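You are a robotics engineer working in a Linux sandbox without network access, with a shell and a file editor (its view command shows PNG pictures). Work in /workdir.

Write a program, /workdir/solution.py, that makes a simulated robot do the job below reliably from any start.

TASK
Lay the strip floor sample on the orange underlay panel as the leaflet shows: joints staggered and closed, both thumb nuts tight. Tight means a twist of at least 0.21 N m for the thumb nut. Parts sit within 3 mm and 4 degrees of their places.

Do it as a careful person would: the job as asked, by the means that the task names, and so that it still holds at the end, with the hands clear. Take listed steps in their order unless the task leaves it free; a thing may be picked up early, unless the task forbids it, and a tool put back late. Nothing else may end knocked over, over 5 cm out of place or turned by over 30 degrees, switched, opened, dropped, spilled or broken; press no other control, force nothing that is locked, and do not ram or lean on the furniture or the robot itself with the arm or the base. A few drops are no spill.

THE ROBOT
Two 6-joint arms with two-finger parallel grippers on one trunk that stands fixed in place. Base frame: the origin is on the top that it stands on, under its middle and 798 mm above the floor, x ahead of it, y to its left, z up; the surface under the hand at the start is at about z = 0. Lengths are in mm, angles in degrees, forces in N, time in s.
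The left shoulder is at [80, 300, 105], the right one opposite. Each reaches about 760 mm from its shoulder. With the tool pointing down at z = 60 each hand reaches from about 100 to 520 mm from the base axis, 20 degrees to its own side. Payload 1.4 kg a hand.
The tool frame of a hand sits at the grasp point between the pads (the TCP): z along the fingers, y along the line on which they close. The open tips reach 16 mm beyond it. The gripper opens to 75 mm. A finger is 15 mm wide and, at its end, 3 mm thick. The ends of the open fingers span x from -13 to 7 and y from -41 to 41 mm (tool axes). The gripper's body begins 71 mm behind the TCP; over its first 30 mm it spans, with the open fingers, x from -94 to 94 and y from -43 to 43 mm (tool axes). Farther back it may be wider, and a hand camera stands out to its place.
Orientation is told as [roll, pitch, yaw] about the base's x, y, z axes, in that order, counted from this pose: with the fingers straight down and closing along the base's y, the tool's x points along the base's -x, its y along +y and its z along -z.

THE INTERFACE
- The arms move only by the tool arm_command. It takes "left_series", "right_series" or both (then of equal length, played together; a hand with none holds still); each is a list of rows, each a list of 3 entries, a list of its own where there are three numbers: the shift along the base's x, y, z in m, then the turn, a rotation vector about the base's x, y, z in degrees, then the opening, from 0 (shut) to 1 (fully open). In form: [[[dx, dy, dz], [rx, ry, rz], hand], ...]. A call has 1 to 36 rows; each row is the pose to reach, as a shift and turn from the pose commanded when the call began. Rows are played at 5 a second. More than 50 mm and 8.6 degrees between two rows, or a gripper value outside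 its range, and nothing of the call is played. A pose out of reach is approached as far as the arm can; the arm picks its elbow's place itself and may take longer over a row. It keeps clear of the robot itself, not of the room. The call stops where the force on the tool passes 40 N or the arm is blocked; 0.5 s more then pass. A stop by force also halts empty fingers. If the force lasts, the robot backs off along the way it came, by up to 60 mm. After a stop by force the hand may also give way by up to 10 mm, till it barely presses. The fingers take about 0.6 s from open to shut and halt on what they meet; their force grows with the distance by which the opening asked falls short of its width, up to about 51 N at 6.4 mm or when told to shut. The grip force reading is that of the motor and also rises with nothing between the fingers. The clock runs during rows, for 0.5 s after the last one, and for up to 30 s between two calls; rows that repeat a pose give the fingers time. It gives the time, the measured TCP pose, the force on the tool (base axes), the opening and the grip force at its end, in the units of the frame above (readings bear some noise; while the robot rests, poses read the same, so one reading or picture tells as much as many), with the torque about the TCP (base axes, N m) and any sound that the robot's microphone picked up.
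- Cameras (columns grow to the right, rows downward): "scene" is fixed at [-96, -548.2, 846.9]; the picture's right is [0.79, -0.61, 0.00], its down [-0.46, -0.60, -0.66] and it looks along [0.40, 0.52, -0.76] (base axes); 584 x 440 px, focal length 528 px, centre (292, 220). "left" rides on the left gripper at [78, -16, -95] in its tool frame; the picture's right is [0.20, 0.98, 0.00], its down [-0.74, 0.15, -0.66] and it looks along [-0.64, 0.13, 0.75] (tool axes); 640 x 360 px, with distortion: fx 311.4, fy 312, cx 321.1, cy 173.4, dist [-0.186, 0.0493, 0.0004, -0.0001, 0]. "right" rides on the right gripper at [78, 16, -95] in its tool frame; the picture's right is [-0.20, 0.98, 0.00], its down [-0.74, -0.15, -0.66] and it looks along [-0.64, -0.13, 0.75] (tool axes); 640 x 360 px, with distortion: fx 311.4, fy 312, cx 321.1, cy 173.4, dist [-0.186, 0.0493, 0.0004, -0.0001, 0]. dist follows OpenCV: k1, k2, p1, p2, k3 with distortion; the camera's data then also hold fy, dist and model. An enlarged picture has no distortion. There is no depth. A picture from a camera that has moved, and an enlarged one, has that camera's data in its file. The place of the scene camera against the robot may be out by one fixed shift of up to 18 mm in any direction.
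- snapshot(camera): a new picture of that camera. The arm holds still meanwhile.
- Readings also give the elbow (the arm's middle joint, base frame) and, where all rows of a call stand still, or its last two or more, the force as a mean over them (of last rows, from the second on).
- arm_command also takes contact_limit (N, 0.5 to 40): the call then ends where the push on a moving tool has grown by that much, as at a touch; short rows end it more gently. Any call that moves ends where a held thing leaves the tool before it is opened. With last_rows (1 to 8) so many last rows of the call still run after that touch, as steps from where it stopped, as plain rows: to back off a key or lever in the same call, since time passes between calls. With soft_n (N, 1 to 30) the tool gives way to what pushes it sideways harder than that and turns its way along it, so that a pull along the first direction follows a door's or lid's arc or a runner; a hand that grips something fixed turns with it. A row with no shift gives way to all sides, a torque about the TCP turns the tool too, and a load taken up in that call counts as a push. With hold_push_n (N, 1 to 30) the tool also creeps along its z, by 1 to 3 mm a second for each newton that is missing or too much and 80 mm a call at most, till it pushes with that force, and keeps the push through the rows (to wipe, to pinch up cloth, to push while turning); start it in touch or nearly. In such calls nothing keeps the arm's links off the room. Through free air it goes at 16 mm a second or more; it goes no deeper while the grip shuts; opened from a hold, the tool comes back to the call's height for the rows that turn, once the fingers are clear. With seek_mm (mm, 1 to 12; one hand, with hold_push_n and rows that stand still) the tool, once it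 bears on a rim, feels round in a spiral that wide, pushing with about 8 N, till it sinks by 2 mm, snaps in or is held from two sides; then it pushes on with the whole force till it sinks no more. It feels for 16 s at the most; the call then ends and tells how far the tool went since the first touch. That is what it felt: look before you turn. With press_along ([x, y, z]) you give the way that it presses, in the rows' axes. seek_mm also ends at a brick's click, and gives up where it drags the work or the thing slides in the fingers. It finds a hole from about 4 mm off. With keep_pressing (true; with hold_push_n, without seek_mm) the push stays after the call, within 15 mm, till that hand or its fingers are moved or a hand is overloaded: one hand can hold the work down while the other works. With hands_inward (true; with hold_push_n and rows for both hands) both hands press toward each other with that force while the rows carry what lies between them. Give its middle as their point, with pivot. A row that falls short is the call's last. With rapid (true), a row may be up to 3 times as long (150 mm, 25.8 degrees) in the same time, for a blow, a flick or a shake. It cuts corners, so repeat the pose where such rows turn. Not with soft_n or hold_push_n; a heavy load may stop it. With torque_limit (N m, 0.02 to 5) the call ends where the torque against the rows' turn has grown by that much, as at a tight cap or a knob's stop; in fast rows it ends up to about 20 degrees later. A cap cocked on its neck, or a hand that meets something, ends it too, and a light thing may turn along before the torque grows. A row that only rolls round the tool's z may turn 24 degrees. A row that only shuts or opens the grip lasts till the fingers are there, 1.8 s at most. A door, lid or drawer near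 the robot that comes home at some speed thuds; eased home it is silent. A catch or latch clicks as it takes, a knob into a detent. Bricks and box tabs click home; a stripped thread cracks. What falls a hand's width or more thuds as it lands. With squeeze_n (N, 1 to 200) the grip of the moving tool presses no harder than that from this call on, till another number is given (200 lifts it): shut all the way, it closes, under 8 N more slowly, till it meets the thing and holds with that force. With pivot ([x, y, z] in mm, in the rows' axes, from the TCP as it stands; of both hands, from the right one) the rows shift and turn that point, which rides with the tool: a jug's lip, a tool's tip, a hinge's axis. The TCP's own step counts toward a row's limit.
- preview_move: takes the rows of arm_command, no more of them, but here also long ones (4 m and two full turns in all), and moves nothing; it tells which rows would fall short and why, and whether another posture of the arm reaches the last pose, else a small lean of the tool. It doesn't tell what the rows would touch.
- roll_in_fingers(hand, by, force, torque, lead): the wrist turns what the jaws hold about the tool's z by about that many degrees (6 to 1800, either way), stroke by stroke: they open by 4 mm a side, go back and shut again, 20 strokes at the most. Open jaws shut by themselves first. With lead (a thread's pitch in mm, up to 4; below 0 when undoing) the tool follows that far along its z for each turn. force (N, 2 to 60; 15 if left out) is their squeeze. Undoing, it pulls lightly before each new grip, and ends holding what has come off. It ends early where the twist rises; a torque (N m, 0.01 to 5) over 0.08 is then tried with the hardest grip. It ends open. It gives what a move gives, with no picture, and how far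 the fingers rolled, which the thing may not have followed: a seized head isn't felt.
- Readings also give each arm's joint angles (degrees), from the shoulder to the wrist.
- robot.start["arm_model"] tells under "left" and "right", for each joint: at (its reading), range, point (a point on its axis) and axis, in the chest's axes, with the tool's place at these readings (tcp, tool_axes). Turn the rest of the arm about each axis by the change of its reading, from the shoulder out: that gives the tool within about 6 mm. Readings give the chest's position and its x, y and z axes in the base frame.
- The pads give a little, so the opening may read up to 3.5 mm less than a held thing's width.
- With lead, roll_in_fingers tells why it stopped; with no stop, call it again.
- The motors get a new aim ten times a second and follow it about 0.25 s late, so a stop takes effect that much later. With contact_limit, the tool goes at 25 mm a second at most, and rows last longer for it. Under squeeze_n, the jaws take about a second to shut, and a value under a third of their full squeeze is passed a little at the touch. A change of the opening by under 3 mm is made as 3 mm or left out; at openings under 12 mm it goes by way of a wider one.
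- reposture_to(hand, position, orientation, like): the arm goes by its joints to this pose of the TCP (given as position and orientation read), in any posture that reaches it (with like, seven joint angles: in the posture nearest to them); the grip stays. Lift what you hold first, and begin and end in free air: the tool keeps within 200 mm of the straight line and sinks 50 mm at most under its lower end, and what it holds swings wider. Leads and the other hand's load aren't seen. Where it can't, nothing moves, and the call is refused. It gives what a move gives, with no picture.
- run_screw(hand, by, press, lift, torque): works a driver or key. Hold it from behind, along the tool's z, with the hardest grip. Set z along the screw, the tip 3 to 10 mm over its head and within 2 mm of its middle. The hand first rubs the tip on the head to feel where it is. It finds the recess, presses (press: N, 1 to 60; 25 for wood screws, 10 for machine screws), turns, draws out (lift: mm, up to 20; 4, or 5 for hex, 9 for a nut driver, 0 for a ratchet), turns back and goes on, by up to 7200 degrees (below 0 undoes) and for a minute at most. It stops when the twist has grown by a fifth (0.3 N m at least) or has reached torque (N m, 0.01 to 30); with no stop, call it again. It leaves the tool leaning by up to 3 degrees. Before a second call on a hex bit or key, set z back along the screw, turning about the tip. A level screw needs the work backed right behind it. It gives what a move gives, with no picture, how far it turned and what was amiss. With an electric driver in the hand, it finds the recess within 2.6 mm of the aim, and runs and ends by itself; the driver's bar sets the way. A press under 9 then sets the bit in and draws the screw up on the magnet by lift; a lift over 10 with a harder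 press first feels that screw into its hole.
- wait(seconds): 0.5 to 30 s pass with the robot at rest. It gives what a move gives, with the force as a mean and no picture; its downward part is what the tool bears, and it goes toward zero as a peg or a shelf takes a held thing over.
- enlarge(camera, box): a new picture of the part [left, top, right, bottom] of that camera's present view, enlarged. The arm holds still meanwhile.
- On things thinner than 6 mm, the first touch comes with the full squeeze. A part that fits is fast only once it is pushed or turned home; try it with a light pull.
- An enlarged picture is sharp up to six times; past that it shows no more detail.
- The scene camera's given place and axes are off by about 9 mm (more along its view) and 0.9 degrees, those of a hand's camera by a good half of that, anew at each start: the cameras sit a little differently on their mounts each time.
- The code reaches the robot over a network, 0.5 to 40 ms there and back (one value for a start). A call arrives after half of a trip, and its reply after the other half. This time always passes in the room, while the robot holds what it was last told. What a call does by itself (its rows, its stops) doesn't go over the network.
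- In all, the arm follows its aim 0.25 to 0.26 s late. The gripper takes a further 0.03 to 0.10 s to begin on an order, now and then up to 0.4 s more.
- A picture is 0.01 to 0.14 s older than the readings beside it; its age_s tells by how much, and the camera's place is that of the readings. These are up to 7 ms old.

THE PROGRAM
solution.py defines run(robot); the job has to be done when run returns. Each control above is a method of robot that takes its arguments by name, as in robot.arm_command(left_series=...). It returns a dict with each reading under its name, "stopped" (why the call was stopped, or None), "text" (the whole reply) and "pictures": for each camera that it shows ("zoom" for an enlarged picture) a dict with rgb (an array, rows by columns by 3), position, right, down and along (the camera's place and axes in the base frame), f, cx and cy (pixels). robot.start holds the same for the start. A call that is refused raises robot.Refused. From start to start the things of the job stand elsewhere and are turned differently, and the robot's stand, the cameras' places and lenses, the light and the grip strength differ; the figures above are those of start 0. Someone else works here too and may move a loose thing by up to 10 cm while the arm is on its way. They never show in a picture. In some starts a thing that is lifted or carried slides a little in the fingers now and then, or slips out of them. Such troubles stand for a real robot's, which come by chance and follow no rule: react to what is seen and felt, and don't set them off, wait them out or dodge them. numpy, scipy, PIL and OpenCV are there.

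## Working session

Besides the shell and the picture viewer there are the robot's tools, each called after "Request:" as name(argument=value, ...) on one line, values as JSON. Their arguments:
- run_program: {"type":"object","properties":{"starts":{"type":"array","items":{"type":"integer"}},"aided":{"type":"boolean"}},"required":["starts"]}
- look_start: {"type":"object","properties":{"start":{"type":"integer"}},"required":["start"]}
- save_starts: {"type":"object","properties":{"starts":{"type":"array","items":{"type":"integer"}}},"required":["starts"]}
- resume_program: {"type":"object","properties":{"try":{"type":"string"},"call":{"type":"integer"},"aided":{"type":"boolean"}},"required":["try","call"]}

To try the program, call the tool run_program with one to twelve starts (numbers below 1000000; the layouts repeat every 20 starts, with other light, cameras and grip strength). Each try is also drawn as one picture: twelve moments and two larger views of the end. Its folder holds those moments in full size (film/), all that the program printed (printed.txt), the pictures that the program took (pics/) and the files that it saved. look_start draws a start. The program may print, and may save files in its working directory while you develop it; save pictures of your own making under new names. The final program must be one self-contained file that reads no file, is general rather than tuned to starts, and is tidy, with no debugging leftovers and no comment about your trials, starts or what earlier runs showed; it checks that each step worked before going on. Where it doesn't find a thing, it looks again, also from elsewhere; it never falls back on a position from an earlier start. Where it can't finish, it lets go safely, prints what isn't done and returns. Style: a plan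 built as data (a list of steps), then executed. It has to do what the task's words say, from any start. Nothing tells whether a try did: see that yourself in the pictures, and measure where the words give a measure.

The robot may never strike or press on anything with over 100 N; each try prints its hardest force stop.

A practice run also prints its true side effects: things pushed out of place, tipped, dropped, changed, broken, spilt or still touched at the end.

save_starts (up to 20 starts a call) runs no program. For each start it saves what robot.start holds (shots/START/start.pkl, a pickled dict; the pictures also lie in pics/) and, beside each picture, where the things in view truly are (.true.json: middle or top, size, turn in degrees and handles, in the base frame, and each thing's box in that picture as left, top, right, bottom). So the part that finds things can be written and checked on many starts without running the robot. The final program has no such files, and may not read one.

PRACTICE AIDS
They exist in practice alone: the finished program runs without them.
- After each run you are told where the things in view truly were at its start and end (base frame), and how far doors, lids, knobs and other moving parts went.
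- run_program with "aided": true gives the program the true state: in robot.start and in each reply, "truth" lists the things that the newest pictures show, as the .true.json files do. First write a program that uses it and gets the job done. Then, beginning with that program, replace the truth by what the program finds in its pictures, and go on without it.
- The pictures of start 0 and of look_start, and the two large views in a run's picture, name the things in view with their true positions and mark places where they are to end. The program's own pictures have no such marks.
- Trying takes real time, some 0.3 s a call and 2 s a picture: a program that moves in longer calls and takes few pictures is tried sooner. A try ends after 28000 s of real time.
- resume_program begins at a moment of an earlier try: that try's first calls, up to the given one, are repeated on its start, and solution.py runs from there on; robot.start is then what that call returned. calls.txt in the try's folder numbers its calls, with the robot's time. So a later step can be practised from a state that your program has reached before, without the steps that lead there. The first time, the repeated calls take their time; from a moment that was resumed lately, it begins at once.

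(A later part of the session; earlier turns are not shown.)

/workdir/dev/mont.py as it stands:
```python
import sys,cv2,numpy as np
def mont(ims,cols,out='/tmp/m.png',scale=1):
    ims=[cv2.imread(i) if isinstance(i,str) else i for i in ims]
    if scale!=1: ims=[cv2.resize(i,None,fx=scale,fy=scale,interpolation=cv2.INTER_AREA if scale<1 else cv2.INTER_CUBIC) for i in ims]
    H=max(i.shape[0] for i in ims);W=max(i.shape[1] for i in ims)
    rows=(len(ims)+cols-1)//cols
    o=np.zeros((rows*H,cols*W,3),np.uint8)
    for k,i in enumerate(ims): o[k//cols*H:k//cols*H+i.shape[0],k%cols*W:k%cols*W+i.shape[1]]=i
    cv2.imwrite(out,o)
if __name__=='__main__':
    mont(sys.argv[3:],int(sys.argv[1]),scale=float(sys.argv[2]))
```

```bash
cd /workdir && dev/lg 216 ' *(glide|settle)' | sed -n '/STEP skirting/,$p' | head -90
```

```text
STEP skirting
move skirting left 5.8 False [-54.13 0. 31.36 0. -30. 0. ]
[78] inspect skirting s0.81 e[0.5 0.64] n446 [-0.7 -1.25 3.01 0.13 0.22 0.1 ] t 872.0
move skirting left 5.8 False [-54.13 0. 31.36 0. -30. 0. ]
[79] last skirting s0.75 e[0.33 0.23] n164 [-0.06 -0.24 -0.85 0.24 -0.33 -0.27] t 876.3
width 21.4 59.1
sighting 1.14 [-50. -25. 14.]
[80] panel panel s0.84 e[0.33 0.72] n86 [0.49 1.33 0.94 0.08 -0.11 -0.13] t 886.8
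[81] held skirting s0.82 e[0.82 0.48] n96 [1.23 0.01 -1.83 -0.29 0.23 0.22] t 886.8
[82] held skirting s0.75 e[0.81 0.49] n95 [0.03 0.01 0.02 0.07 -0.05 -0.05] t 890.3
move skirting left 4.3 False [-55.07 0. 31.06 0. -36. 0. ]
[83] inspect skirting s0.81 e[0.84 0.81] n404 [0.66 2.15 2.34 0.19 -0.26 0.07] t 903.0
move skirting left 4.3 False [-55.07 0. 31.06 0. -36. 0. ]
[84] last skirting s0.66 e[0.47 0.64] n170 [-2.21 -3.06 0.36 -0.63 0.43 -0.03] t 907.9
width 21.4 58.9
sighting 1.22 [-50. -25. 14.]
[85] panel panel s0.80 e[0.33 0.65] n76 [-0.44 1.07 0.91 -0.1 -0.12 -0.27] t 917.9
[86] held skirting s0.74 e[0.81 0.31] n88 [2.02 1.02 -1.34 0.33 -0.26 0.26] t 917.9
TRUE skirting board [-1. 112. 82.] 0.0 0 panel [392.0, 0.0] -90.0
[87] held skirting s0.65 e[0.82 0.27] n89 [0.15 0.21 -0.22 0.04 0.02 0.06] t 933.7
on pins at [-0.38 -0.95 1.92 -0.19 0.06 0.15]
TRUE skirting board [0. 111. 67.] 0.0 0 panel [392.0, 0.0] -90.0
TRUE skirting board [-1. 111. 66.] 0.0 0 panel [392.0, 0.0] -90.0
[88] panel panel s0.69 e[0.78 0.33] n37 [-0.56 0.23 -0.13 -0.04 0.02 -0.31] t 943.7
[89] laid skirting s0.91 e[0.67 0.65] n162 [0.07 -0.69 2.04 0.66 0.2 0.14] t 943.7
laid at [0.07 -0.69 2.04 0.66 0.2 0.14]
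TRUE skirting board [-1. 111. 66.] 0.0 0 panel [392.0, 0.0] -90.0
[90] panel panel s0.50 e[0.73 0.67] n74 [-2.18 0.14 0.75 0.05 -0.22 -0.03] t 963.7
TROUBLE skirting the panel isn't where it was
[91] refind panel s0.79 e[0.73 0.72] n980 [0.21 0.35 0.47 0.21 0.07 -0.07] t 1006.8
[92] panel panel s0.61 e[0.88 0.88] n124 [-1.69 0.96 0.47 0.1 -0.03 0.28] t 1017.4
[93] laid skirting s0.89 e[0.61 0.81] n219 [0.65 -0.69 0.24 -0. 0.39 -0.18] t 1017.4
laid at [0.02 -1.46 1.07 0.28 0.45 -0.31]
TRUE skirting board [-1. 111. 66.] 0.0 0 panel [392.0, 0.0] -90.0
CHECKPOINT call 510 threshold bar t 1018.6
STEP threshold bar
move threshold bar right 1.9 False [-22.86 -0. 22.38 28.16 -0. 177.78]
[94] inspect threshold bar s0.75 e[0.71 0.64] n356 [0.72 -0.3 1.7 -0.14 0.61 0.17] t 1027.7
move threshold bar right 1.9 False [-22.86 -0. 22.38 28.16 -0. 177.78]
[95] last threshold bar s0.91 e[0.75 0.33] n83 [-0.37 0.4 -0.68 0.18 -0.01 -0.1 ] t 1031.2
width 48.1 59.0
sighting 1.54 [50. 50. 40.]
[96] panel panel s0.82 e[0.72 0.33] n57 [-1.33 1.06 0.18 0.3 0.15 0.41] t 1042.6
[97] held threshold bar s0.87 e[0.46 0.33] n71 [-1.18 0.01 -0.38 0.19 0.15 0.19] t 1042.6
TRUE threshold bar [1. -100. 63.] 0.0 0 panel [392.0, 0.0] -90.0
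[98] held threshold bar s0.92 e[0.71 0.33] n71 [0.48 -0. 0.16 0.04 0.03 -0.03] t 1058.1
on pins at [0.46 -0.33 16.56 0.07 0.23 -0.06]
TRUE threshold bar [1. -100. 48.] 0.0 0 panel [392.0, 0.0] -90.0
TRUE threshold bar [-0. -100. 44.] 0.0 0 panel [392.0, 0.0] -90.0
[99] panel panel s0.76 e[0.86 0.83] n199 [0.21 1.97 0.74 0.04 -0.21 -0.14] t 1066.6
[100] laid threshold bar s0.73 e[0.58 0.7 ] n173 [-0.13 -0.25 2.03 1.4 -0.79 -0.06] t 1066.6
laid at [-0.13 -0.25 2.03 1.4 -0.79 -0.06]
TRUE threshold bar [-0. -100. 32.] 0.0 0 panel [392.0, 0.0] -90.0
[101] panel panel s0.91 e[0.89 0.85] n93 [0.39 -0.37 0.83 -0.07 0.04 -0.05] t 1083.6
[102] laid threshold bar s0.80 e[0.72 0.63] n137 [-0.44 1.5 4.96 -3.28 0.32 0.39] t 1083.6
laid at [-0.64 1.13 7.01 -1.89 -0.48 0.3 ]
TRUE threshold bar [-0. -100. 32.] 0.0 0 panel [392.0, 0.0] -90.0
[103] panel panel s0.95 e[0.91 0.9 ] n92 [0.76 0.1 0.87 -0.04 0.03 -0.06] t 1108.7
[104] laid threshold bar s0.82 e[0.66 0.33] n87 [-0.55 0.27 2.86 -1.12 0.42 -0.19] t 1108.7
laid at [-1.21 1.49 9.86 -3.01 -0.06 0.1 ]
TRUE threshold bar [-0. -100. 32.] 0.0 0 panel [392.0, 0.0] -90.0
[105] panel panel s0.79 e[0.9 0.89] n89 [0.14 0.44 0.9 0.08 0.08 -0.13] t 1123.7
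[106] laid threshold bar s0.79 e[0.2 0.33] n95 [0.51 0.67 -4.77 1.16 0.63 0.06] t 1123.7
laid at [-0.7 1.91 5.06 -1.85 0.57 0.15]
TRUE threshold bar [-0. -100. 32.] 0.0 0 panel [392.0, 0.0] -90.0
TROUBLE threshold bar the threshold bar doesn't go right down
[107] refind panel s0.75 e[0.72 0.77] n709 [-0.34 0.44 2.24 0.09 0.18 0.04] t 1182.4
[108] panel panel s0.75 e[0.89 0.9 ] n250 [-0.06 -0.29 0.76 0.22 -0.13 0.09] t 1191.9
[109] laid threshold bar s0.84 e[0.77 0.79] n169 [0.67 0.19 2.76 2.22 0.1 0.55] t 1191.9
laid at [-0.52 0.72 3.1 0.64 1.12 0.52]
TRUE threshold bar [-0. -100. 32.] 0.0 0 panel [392.0, 0.0] -90.0
[110] panel panel s0.69 e[0.7 0.48] n56 [-0.46 -0.19 -0.01 -0.03 -0.04 0.26] t 1206.3
[111] laid threshold bar s0.77 e[0.5 0.78] n104 [0.41 1.27 -1.59 -1.2 -0.41 -0.66] t 1206.3
laid at [-0.16 2.01 1.52 -0.57 0.71 -0.13]
TRUE threshold bar [-0. -100. 32.] 0.0 0 panel [392.0, 0.0] -90.0
[112] panel panel s0.90 e[0.33 0.91] n47 [-0.3 0.01 0.05 -0.03 0.02 0.06] t 1229.6
[113] laid threshold bar s0.83 e[0.33 0.78] n82 [-0.06 0.29 0.97 -0.32 0.24 -0.08] t 1229.6
laid at [-0.21 2.31 2.48 -0.89 0.95 -0.21]
TRUE threshold bar [-0. -100. 32.] 0.0 0 panel [392.0, 0.0] -90.0
[114] panel panel s0.90 e[0.82 0.87] n71 [-0.17 1.07 1.04 0.13 0.07 0.09] t 1245.7
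[115] laid threshold bar s0.84 e[0.54 0.69] n147 [-1.11 -0.7 2.97 1.54 0.68 0.1 ] t 1245.7
laid at [-1.28 1.66 5.48 0.66 1.63 -0.12]
TRUE threshold bar [-0. -100. 32.] 0.0 0 panel [392.0, 0.0] -90.0
TROUBLE threshold bar the threshold bar doesn't go right down
[116] refind panel s0.74 e[0.74 0.79] n823 [0.24 -0.13 -0.26 -0.03 0.12 -0. ] t 1299.2
[117] refind panel s0.66 e[0.64 0.63] n867 [-0.43 0.01 0.66 -0.04 -0.08 -0.07] t 1332.6
[118] refind panel s0.70 e[0.66 0.79] n868 [0.39 0.21 -0.25 -0.08 0.03 -0.02] t 1364.2
[119] refind panel s0.69 e[0.66 0.75] n994 [-0.69 -0.58 1.03 -0.03 0.02 0.14] t 1396.8
[120] refind panel s0.69 e[0.66 0.76] n997 [0.02 0.01 1.04 -0.03 0. -0. ] t 1396.8
TROUBLE threshold bar no threshold bar is to be found
```

```bash
cd /workdir && R=runs/023_start216; python3 dev/mont.py 2 0.8 $R/n100_laid.jpg $R/n102_laid.jpg $R/n104_laid.jpg $R/n109_laid.jpg $R/n089_laid.jpg $R/n090_panel.jpg
```

```text
(no output)
```

View /tmp/m.png

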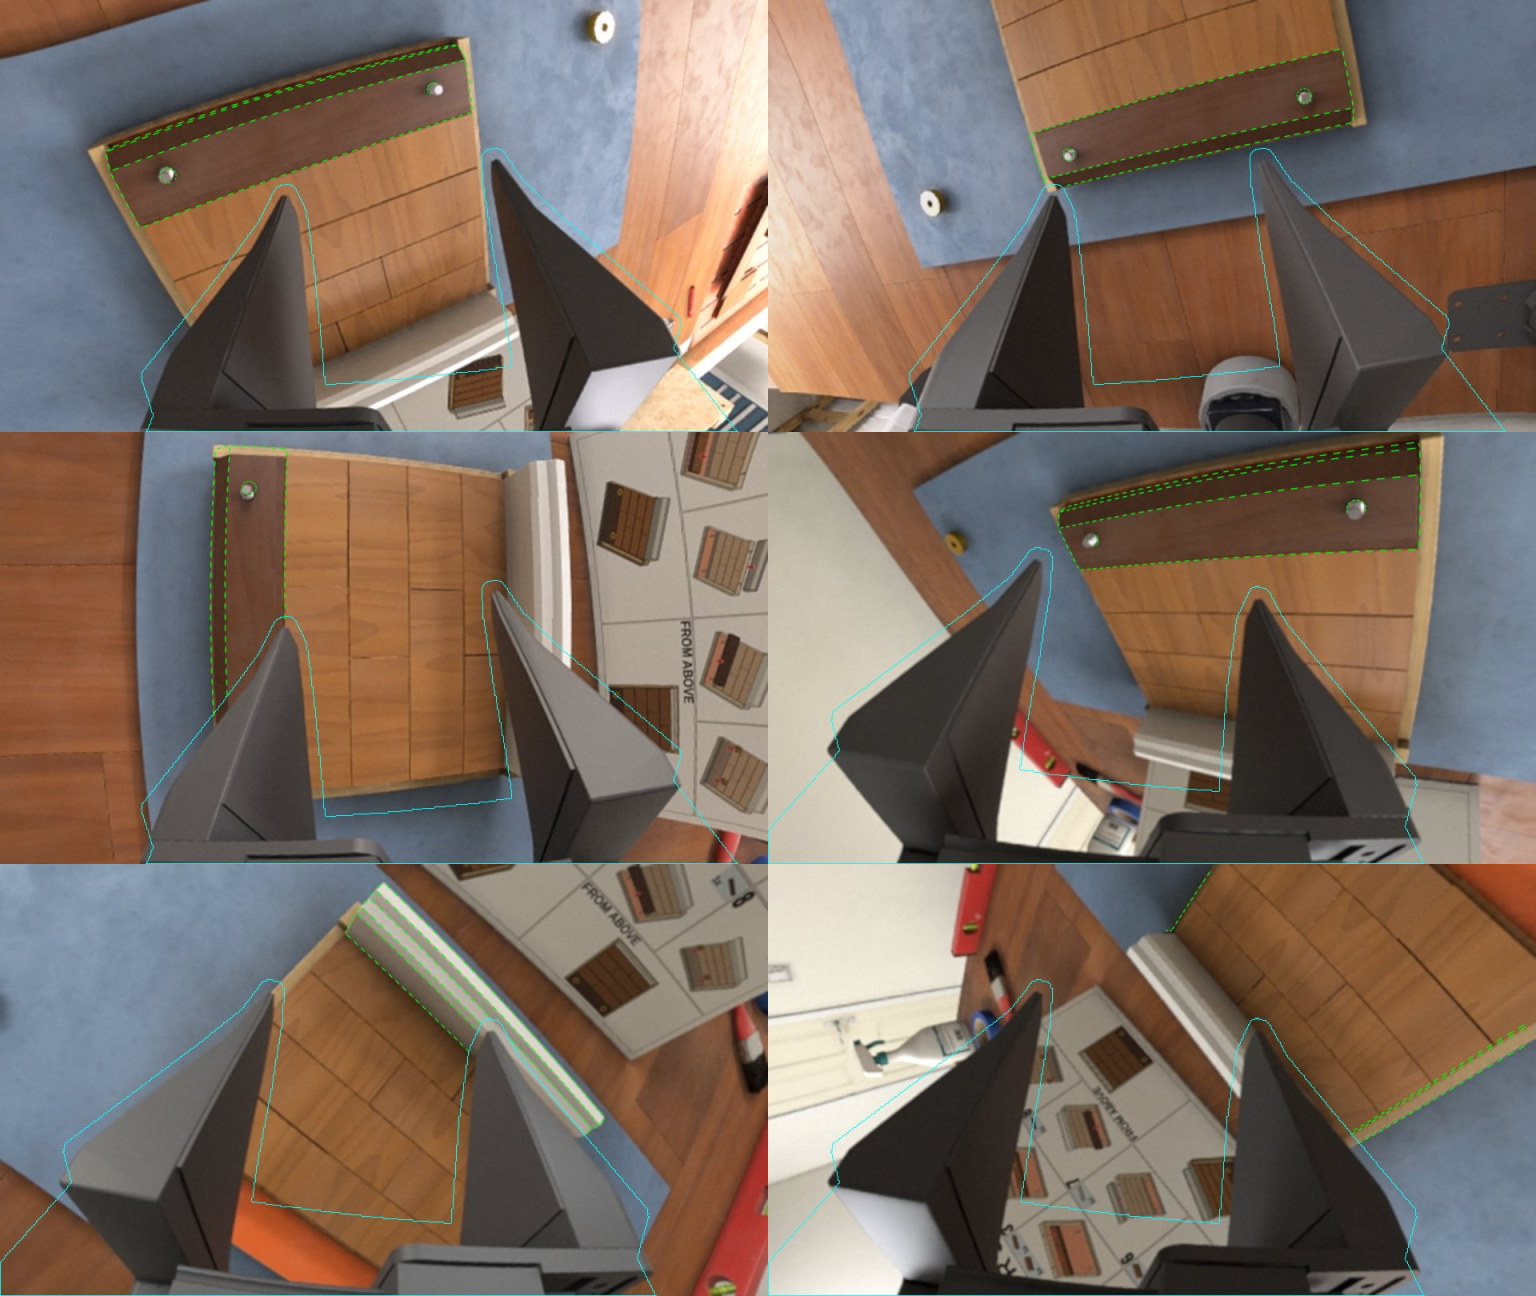

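```bash
cd /workdir; wc -l src/*.py; ls runs | tail -20; cat build.py; cat dev/hooks.py
```

```text
   121 src/s1_geom.py
   165 src/s2_shapes.py
   316 src/s3_vision.py
   252 src/s4_arm.py
   441 src/s5_cell.py
   264 src/s6_find.py
   251 src/s7_grips.py
   303 src/s8_skills.py
   298 src/s9_job.py
  2411 total
012_start100
013_start100
013_start114
015_start120
015_start122
015_start123
015_start125
016_start0
017_start0
018_start125
019_start125
020_start125
021_start125
022_start125
023_start209
023_start214
023_start216
023_start217
023_start218
023_start219
import sys,glob
final='final' in sys.argv
out=[]
for f in sorted(glob.glob('/workdir/src/s*.py')):
    L=open(f).read().rstrip('\n').split('\n')
    if final: L=[l for l in L if not l.rstrip().endswith('#dev')]
    out.append('\n'.join(L))
txt='\n\n\n'.join(out)+'\n'
if not final:
    txt=txt.replace('import itertools\n','import itertools, sys\nsys.path.insert(0,"/workdir/dev")\nimport hooks as dev\n',1)+'\ndev.attach(globals())\n'
    for a in sys.argv[1:]:
        if a.endswith('.py'): txt+='\n'+open(a).read()
open('/workdir/dev/sol.py','w').write(txt)
if 'lib' not in sys.argv: open('/workdir/solution.py','w').write(txt)
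import pickle,time,os,numpy as np,cv2
np.set_printoptions(precision=2,suppress=True,linewidth=200)
G={};MOT=[];LOG=[];N=[0];T0=time.process_time()
def attach(g):
    G['g']=g;survey=g['survey']
    g['survey']=lambda cell: resume(cell) or survey(cell)
class Proxy:
    def __init__(s,robot): s.r=robot;s.start=robot.start;s.n=0;s.last=robot.start;s.clock=robot.start.get('clock',0);s.truth=robot.start.get('truth');ROBOT[0]=s
    def __getattr__(s,name):
        f=getattr(s.r,name)
        if not callable(f) or name=='Refused': return f
        def call(**k):
            s.n+=1;s.last=f(**k);s.clock=s.last.get('clock',s.clock)
            if s.last.get('pictures'): s.truth=s.last.get('truth')
            return s.last
        return call
def pack(t): return t and (t.shape.name,t.pose)
def checkpoint(cell,tag,**more):
    r=ROBOT[0]
    if 'clock' not in r.last: r.wait(seconds=0.5)
    more.setdefault('left',G.get('left'));G['left']=more['left']
    save(f'ck_{r.n:04d}.pkl',dict(more,n=r.n,clock=r.clock,pictures=r.start['pictures'],fix=[pack(t) for t in (cell.panel,cell.board,cell.leaflet)],parts=[pack(t) for t in cell.parts],laid=[pack(t) for t in cell.laid],
        arms=[dict(errors=a.errors,drift=a.drift,aim=a.aim,opening=a.opening,grip_width=a.grip_width,load=pack(a.load),calibrated=a.calibrated) for a in cell.arms]))
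    say('CHECKPOINT call',r.n,tag,'t',r.clock)
def resume(cell):
    import glob,re
    r=ROBOT[0];g=G['g']
    if r.start['clock']<5: return False
    n=re.search(r'start(\d+)',os.getcwd()).group(1)
    C=[pickle.load(open(f,'rb')) for f in sorted(glob.glob(f'/workdir/runs/*_start{n}*/ck_*.pkl'))]
    c=min(C[::-1],key=lambda c:round(abs(c['clock']-r.start['clock']),1));G['ck']=c
    say('RESUME',c['n'],c['clock'],r.start['clock'])
    S={s.name:s for s in (g['PANEL'],g['BOARD'],g['LEAFLET'],*g['STOCK'])};un=lambda t: t and g['Thing'](S[t[0]],t[1])
    r.start=dict(r.start,pictures=c['pictures']);r.n=c['n']
    cell.panel,cell.board,cell.leaflet=map(un,c['fix']);cell.parts=list(map(un,c['parts']));cell.laid=list(map(un,c['laid']));cell.sure=True
    for a,d in zip(cell.arms,c['arms']): a.__dict__.update(d);a.load=un(d['load'])
    return True
def trim(plan):
    if 'ck' in G: del plan[:len(plan)-G['ck']['left']]
    if G.get('plan'): plan[:]=G['plan'](plan)
def motion(arm,batch,options):
    r=arm.reply
    MOT.append(dict(arm=arm.name,rows=batch,q=arm.q,force=r.get(arm.name+'_wrist_force'),torque=r.get(arm.name+'_torque'),opt=options,stopped=r['stopped'],clock=r['clock'],load=arm.load is not None,width=arm.width))
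    if r['stopped']: say('   STOP',arm.name,r['clock'],r['stopped'])
def say(*a):
    with open('log.txt','a') as f: print(*a,file=f)
def cpu(): return round(time.process_time()-T0,1)
def save(name,obj): pickle.dump(obj,open(name,'wb'))
def draw(view,things,scale=1,cover=True,colour=(0,255,0),others=()):
    g=G['g'];im=cv2.resize(view.rgb[:,:,::-1],None,fx=scale,fy=scale,interpolation=cv2.INTER_CUBIC)
    if cover:
        c,_=cv2.findContours(cv2.resize(view.covered,None,fx=scale,fy=scale,interpolation=cv2.INTER_NEAREST),cv2.RETR_LIST,cv2.CHAIN_APPROX_SIMPLE);cv2.drawContours(im,c,-1,(255,255,0),1)
    for t in things:
        i,_=g['visible_edges'](t,view,[o for o in list(things)+list(others) if o is not t])
        if not len(i): continue
        sh=t.shape;A,B=[view.pixels(g['apply'](t.pose,sh.points[i]+sh.steps[i]*f)) for f in(-.25,.25)]
        for a,b in zip(A,B): cv2.line(im,tuple((((a+.5)*scale-.5)*16).astype(int)),tuple((((b+.5)*scale-.5)*16).astype(int)),colour,1,cv2.LINE_AA,4)
    return im
ROBOT=[None]
def note(tag,cell,thing,views,*more):
    N[0]+=1
    say(f'[{N[0]}] {tag} {thing.shape.name} s{thing.score:.2f} e{np.round(getattr(thing,"ends",0),2)} n{getattr(thing,"seen",0)}',*more,'t',max(a.reply['clock'] for a in cell.arms))
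    cv2.imwrite(f'n{N[0]:03d}_{tag}.jpg',draw(views[-1],[thing],1.5,others=[t for t in cell.things() if t.shape is not thing.shape]),[1,85])

NAMES={'long strip':'long floor strip','short strip':'short floor strip','skirting':'skirting board'}
def truth(cell,shape=None):
    g=G['g'];r=ROBOT[0]
    if r is None or 'truth' not in r.r.start: return
    if shape is None or not r.last.get('pictures'): r.snapshot(camera='scene' if shape is None else min(cell.arms,key=lambda a:g['norm'](a.pose[:3,3]-cell.panel.centre)).name)
    T=r.last.get('truth') or r.truth
    if not T: return
    T=T['things'] if isinstance(T,dict) else T
    p=[t for t in T if t['name']=='underlay panel']
    if not p: return
    P=g['inv'](g['flat'](*p[0]['centre'][:2],9,p[0]['yaw']))
    for t in T:
        c=g['apply'](P,t['centre'])
        if abs(c[:2]).max()<130 and t['name'] not in('underlay panel','blue work board') and (shape is None or t['name']==NAMES.get(shape.name,shape.name)):
            say('TRUE',t['name'],c.round(1),t['yaw']-p[0]['yaw'],t['tilt'],{k:v for k,v in t.items() if k not in('name','centre','size','yaw','tilt','box','foot_top_z')} or '','panel',p[0]['centre'][:2],p[0]['yaw'])
def finish(cell):
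    save('mot.pkl',MOT);print('cpu',cpu())
    for a in cell.arms:
        if not a.load: cell.park(a)
    truth(cell)
```

```bash
cd /workdir; cat src/s1*.py src/s2*.py
```

```text
"""Lays the strip floor sample: eight strips, the skirting, the threshold bar and two thumb nuts.

The hand cameras find the panel, which then serves as the target that calibrates both arms.
Every part is found by fitting its edges to pictures, is measured again in the hand, and is
looked at once more where it ends. Lengths are in mm and angles in degrees; a pose is a 4 x 4
matrix, and most functions take whole arrays of poses.
"""
import collections
import itertools

import cv2
import numpy as np
from scipy.optimize import linprog
from scipy.spatial.transform import Rotation


class Trouble(Exception):
    """A step did not work; it may be tried again."""


# ---------------------------------------------------------------- poses

RAD = np.pi / 180
X, Y, Z = 0, 1, 2


def spin(axis, angle):
    """The turn about one coordinate axis."""
    angle = np.asarray(angle, float) * RAD
    i, j = (axis + 1) % 3, (axis + 2) % 3
    pose = np.zeros(angle.shape + (4, 4))
    pose[..., axis, axis] = pose[..., 3, 3] = 1
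    pose[..., i, i] = pose[..., j, j] = np.cos(angle)
    pose[..., j, i] = np.sin(angle)
    pose[..., i, j] = -pose[..., j, i]
    return pose


def shift(x=0, y=0, z=0):
    place = np.stack(np.broadcast_arrays(x, y, z), -1)
    pose = np.tile(np.eye(4), place.shape[:-1] + (1, 1))
    pose[..., :3, 3] = place
    return pose


def twist(step):
    """The pose for a shift and a rotation vector, six numbers in all."""
    step = np.array(step, float)
    pose = shift(step[..., 0], step[..., 1], step[..., 2])
    turn = Rotation.from_rotvec(step[..., 3:].reshape(-1, 3) * RAD).as_matrix()
    pose[..., :3, :3] = turn.reshape(step.shape[:-1] + (3, 3))
    return pose


def untwist(pose):
    turn = Rotation.from_matrix(pose[..., :3, :3].reshape(-1, 3, 3)).as_rotvec() / RAD
    return np.concatenate([pose[..., :3, 3], turn.reshape(pose.shape[:-2] + (3,))], -1)


def inv(pose):
    back = np.zeros_like(pose)
    back[..., :3, :3] = np.swapaxes(pose[..., :3, :3], -1, -2)
    back[..., :3, 3:] = -back[..., :3, :3] @ pose[..., :3, 3:]
    back[..., 3, 3] = 1
    return back


def apply(pose, points):
    """A point or a list of points, carried by each pose."""
    points = np.asarray(points, float)
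    origin = pose[..., :3, 3] if points.ndim == 1 else pose[..., None, :3, 3]
    return points @ np.swapaxes(pose[..., :3, :3], -1, -2) + origin


def flat(x, y, z, yaw):
    """A level pose."""
    return shift(x, y, z) @ spin(Z, yaw)


def yaw_of(pose):
    return np.arctan2(pose[..., 1, 0], pose[..., 0, 0]) / RAD


def tilt_of(pose):
    return np.arccos(np.clip(pose[..., 2, 2], -1, 1)) / RAD


def levelled(pose, z):
    return flat(pose[0, 3], pose[1, 3], z, yaw_of(pose))


def norm(vectors):
    return np.linalg.norm(vectors, axis=-1)


def unit(vectors):
    return vectors / np.maximum(norm(vectors), 1e-9)[..., None]


def between(start, end):
    """The shift and the turn, both in the outer axes, that lead from one pose to another."""
    step = untwist(end @ inv(start))
    step[..., :3] = end[..., :3, 3] - start[..., :3, 3]
    return step


def stepped(pose, step):
    """The pose after a shift and a turn about its own origin, both in the outer axes."""
    step = np.asarray(step, float)
    after = twist(step) @ pose
    after[..., :3, 3] = pose[..., :3, 3] + step[..., :3]
    return after


def grid(*axes):
    """All combinations of the given values, one column for each list."""
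    return np.stack(np.meshgrid(*axes, indexing="ij"), -1).reshape(-1, len(axes)).astype(float)


def spaced(low, high, gap):
    return np.linspace(low, high, int(np.ceil(abs(high - low) / gap)) + 1)
# ---------------------------------------------------------------- the things of the job
# The panel's frame lies under its middle, with y toward its wall. A part's frame lies under its
# middle too, with the same axes as the panel once the part is laid.

BOARD_TOP = 9.0
UNDERLAY, RAIL_TOP, WALL_TOP, STUD_TOP, DOWEL_TOP = 22.2, 30.5, 40.6, 50.0, 54.0
RAIL_X, WALL_Y = 121.0, 105.6
STUD_X, STUD_Y, DOWEL_X, DOWEL_Y = 90.0, -100.7, 80.0, 114.4
STRIP_HEIGHT, ROW_PITCH, NUT_HEIGHT = 18.0, 45.0, 14.0


class Shape:
    """A rigid model: points on edges for fitting, faces that hide, and boxes to keep clear of."""

    def __init__(self, name, gap):
        self.name, self.gap = name, gap
        self.edges, self.faces, self.boxes = [], [], []

    def edge(self, start, end, normal, other_normal, outline_only=False):
        self.edges.append((start, end, normal, other_normal, outline_only))

    def prism(self, profile, low, high, axis=X, round_=False, ends=(True, True), skip=()):
        """An anticlockwise profile drawn out along an axis; skip lists corners that don't show."""
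        def place(point, along):
            return np.roll([along, point[0], point[1]], axis).astype(float)

        profile = np.array(profile, float)
        sides = np.roll(profile, -1, 0) - profile
        normals = [place(unit(np.array([side[1], -side[0]])), 0) for side in sides]
        forward = place((0, 0), 1)
        for i, (corner, side) in enumerate(zip(profile, sides)):
            if i not in skip:
                self.edge(place(corner, low), place(corner, high), normals[i - 1], normals[i], round_)
            for shown, along, normal in zip(ends, (low, high), (-forward, forward)):
                if shown:
                    self.edge(place(corner, along), place(corner + side, along), normals[i], normal)
            self.faces.append((place(corner, low), place(side, 0), forward * (high - low)))
        return self

    def rod(self, x, y, radius, low, high, sides=12, **options):
        angles = (np.arange(sides) + 0.5) * 2 * np.pi / sides
        profile = np.c_[x + radius * np.cos(angles), y + radius * np.sin(angles)]
        return self.prism(profile, low, high, Z, True, **options)

    def ring(self, x, y, radius, z, sides=12):
        """The rim of a hole or of a pin's end."""
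        angles = np.arange(sides + 1) * 2 * np.pi / sides
        points = np.c_[x + radius * np.cos(angles), y + radius * np.sin(angles), np.full(sides + 1, z)]
        for start, end in zip(points, points[1:]):
            self.edge(start, end, (0, 0, 1), (0, 0, 1))
        return self

    def box(self, xs, ys, zs):
        self.boxes.append(grid(xs, ys, zs))
        return self

    def done(self):
        start, end, first, second, outline_only = (np.array(column) for column in zip(*self.edges))
        counts = np.maximum(1, np.round(norm(end - start) / self.gap)).astype(int)
        edge = np.repeat(np.arange(len(counts)), counts)
        share = np.concatenate([(np.arange(count) + 0.5) / count for count in counts])
        self.points = start[edge] + (end - start)[edge] * share[:, None]
        self.steps = ((end - start) / counts[:, None])[edge]
        self.normals = np.stack([first[edge], second[edge]]).astype(float)
        self.outline_only = outline_only[edge]
        self.faces = np.array(self.faces)
        corners = np.concatenate(self.boxes)
        self.low, self.high = corners.min(0), corners.max(0)
        self.corners = grid(*zip(self.low, self.high))
        self.centre = (self.low + self.high) / 2
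        self.radius = norm(self.high - self.centre)
        return self


def panel_shape():
    shape = Shape("panel", 7)
    x, y = 131.0, 127.5
    shape.prism([(-y, 0), (y, 0), (y, UNDERLAY), (-y, UNDERLAY)], -x, x)
    shape.edges = [edge for edge in shape.edges if min(edge[0][Z], edge[1][Z]) < 1]
    shape.edge((-RAIL_X, -y, UNDERLAY), (RAIL_X, -y, UNDERLAY), (0, 0, 1), (0, -1, 0))
    shape.edge((-RAIL_X, -y, 18), (RAIL_X, -y, 18), (0, -1, 0), (0, -1, 0))
    shape.prism([(WALL_Y, UNDERLAY), (y, UNDERLAY), (y, WALL_TOP), (WALL_Y, WALL_TOP)], -x, x, skip=[1])
    shape.edges = [edge for edge in shape.edges
                   if not (edge[0][Z] == edge[1][Z] == UNDERLAY and edge[0][X] == edge[1][X])]
    shape.box((-x, x), (-y, y), (0, UNDERLAY)).box((-x, x), (WALL_Y, y), (0, WALL_TOP))
    for side in (-1, 1):
        a, b = sorted((side * (RAIL_X + 0.3), side * x))
        shape.prism([(UNDERLAY, a), (RAIL_TOP, a), (RAIL_TOP, b), (UNDERLAY, b)], -y, WALL_Y, Y,
                    ends=(True, False), skip=[3 if side > 0 else 0])
        shape.box((a, b), (-y, y), (0, RAIL_TOP))
        for px, py, radius, foot, top in ((side * STUD_X, STUD_Y, 4, STUD_TOP - 11, STUD_TOP),
                                          (side * DOWEL_X, DOWEL_Y, 3, WALL_TOP, DOWEL_TOP)):
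            shape.rod(px, py, radius, foot, top - 1.4, ends=(False, False)).ring(px, py, radius - 1.2, top, 8)
            shape.box((px - radius, px + radius), (py - radius, py + radius), (0, top))
    return shape.done()


def strip_shape(name, length):
    x = length / 2
    profile = [(-20, 0), (25, 0), (25, 5.8), (19, 5.8), (19, 12.2), (25, 12.2), (25, 18), (-20, 18),
               (-20, 11.6), (-25, 11.3), (-25, 6.7), (-20, 6.4)]
    shape = Shape(name, 6).prism(profile, -x, x)
    return shape.box((-x, x), (-20, 25), (0, 18)).box((-x, x), (-25, -20), (6.4, 11.6)).done()


def skirting_shape():
    profile = [(-11, 0), (11, 0), (11, 50), (3, 50), (-1, 44), (-8, 41), (-11, 36.2)]
    return Shape("skirting", 7).prism(profile, -120, 120).box((-120, 120), (-11, 11), (0, 50)).done()


def threshold_shape():
    profile = [(-24.5, 0), (19, 0), (19, 12.8), (24.5, 12.8), (24.5, 18), (-14.2, 18), (-24.5, 10.2)]
    shape = Shape("threshold bar", 7).prism(profile, -120, 120)
    shape.ring(-STUD_X, 0, 4.75, 18).ring(STUD_X, 0, 4.75, 18)
    return shape.box((-120, 120), (-24.5, 24.5), (0, 18)).done()


def nut_shape():
    shape = Shape("thumb nut", 4).rod(0, 0, 14.8, 5, NUT_HEIGHT, 24).rod(0, 0, 8, 0, 5, 16, ends=(True, False))
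    return shape.ring(0, 0, 4.25, NUT_HEIGHT).box((-15, 15), (-15, 15), (0, NUT_HEIGHT)).done()


def stud_shape():
    """The end of a stud that stands out of the threshold bar, with its frame on top."""
    shape = Shape("stud", 2).rod(0, 0, 4, -9.5, -1.3, 16, ends=(False, False)).ring(0, 0, 2.9, 0)
    return shape.ring(0, 0, 4.75, -9.8, 16).box((-4, 4), (-4, 4), (-10, 0)).done()


def board_shape():
    profile = [(-190, 0), (190, 0), (190, BOARD_TOP), (-190, BOARD_TOP)]
    shape = Shape("board", 14).prism(profile, -380, 380, skip=[0, 1])
    return shape.box((-380, 380), (-190, 190), (0, BOARD_TOP)).done()


def leaflet_shape():
    """The leaflet in its own plane: the frame lies on its lower edge, with y up along its face."""
    shape = Shape("leaflet", 12).prism([(0, -1), (288, -1), (288, 0), (0, 0)], -210, 210, skip=[0, 1])
    return shape.box((-210, 210), (0, 288), (-1, 0)).done()


PANEL, BOARD, LEAFLET = panel_shape(), board_shape(), leaflet_shape()
LONG, SHORT = strip_shape("long strip", 145), strip_shape("short strip", 95)
SKIRTING, THRESHOLD, NUT, STUD = skirting_shape(), threshold_shape(), nut_shape(), stud_shape()
LEAFLET_SLOPE = 67.0


class Thing:
    """A shape at a pose, with how well the pictures bore that pose out."""

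    def __init__(self, shape, pose, score=0.0):
        self.shape, self.pose, self.score = shape, pose, score

    @property
    def centre(self):
        return apply(self.pose, self.shape.centre)

    @property
    def corners(self):
        return apply(self.pose, self.shape.corners)

    @property
    def faces(self):
        faces = self.shape.faces @ self.pose[:3, :3].T
        faces[:, 0] += self.pose[:3, 3]
        return faces
```

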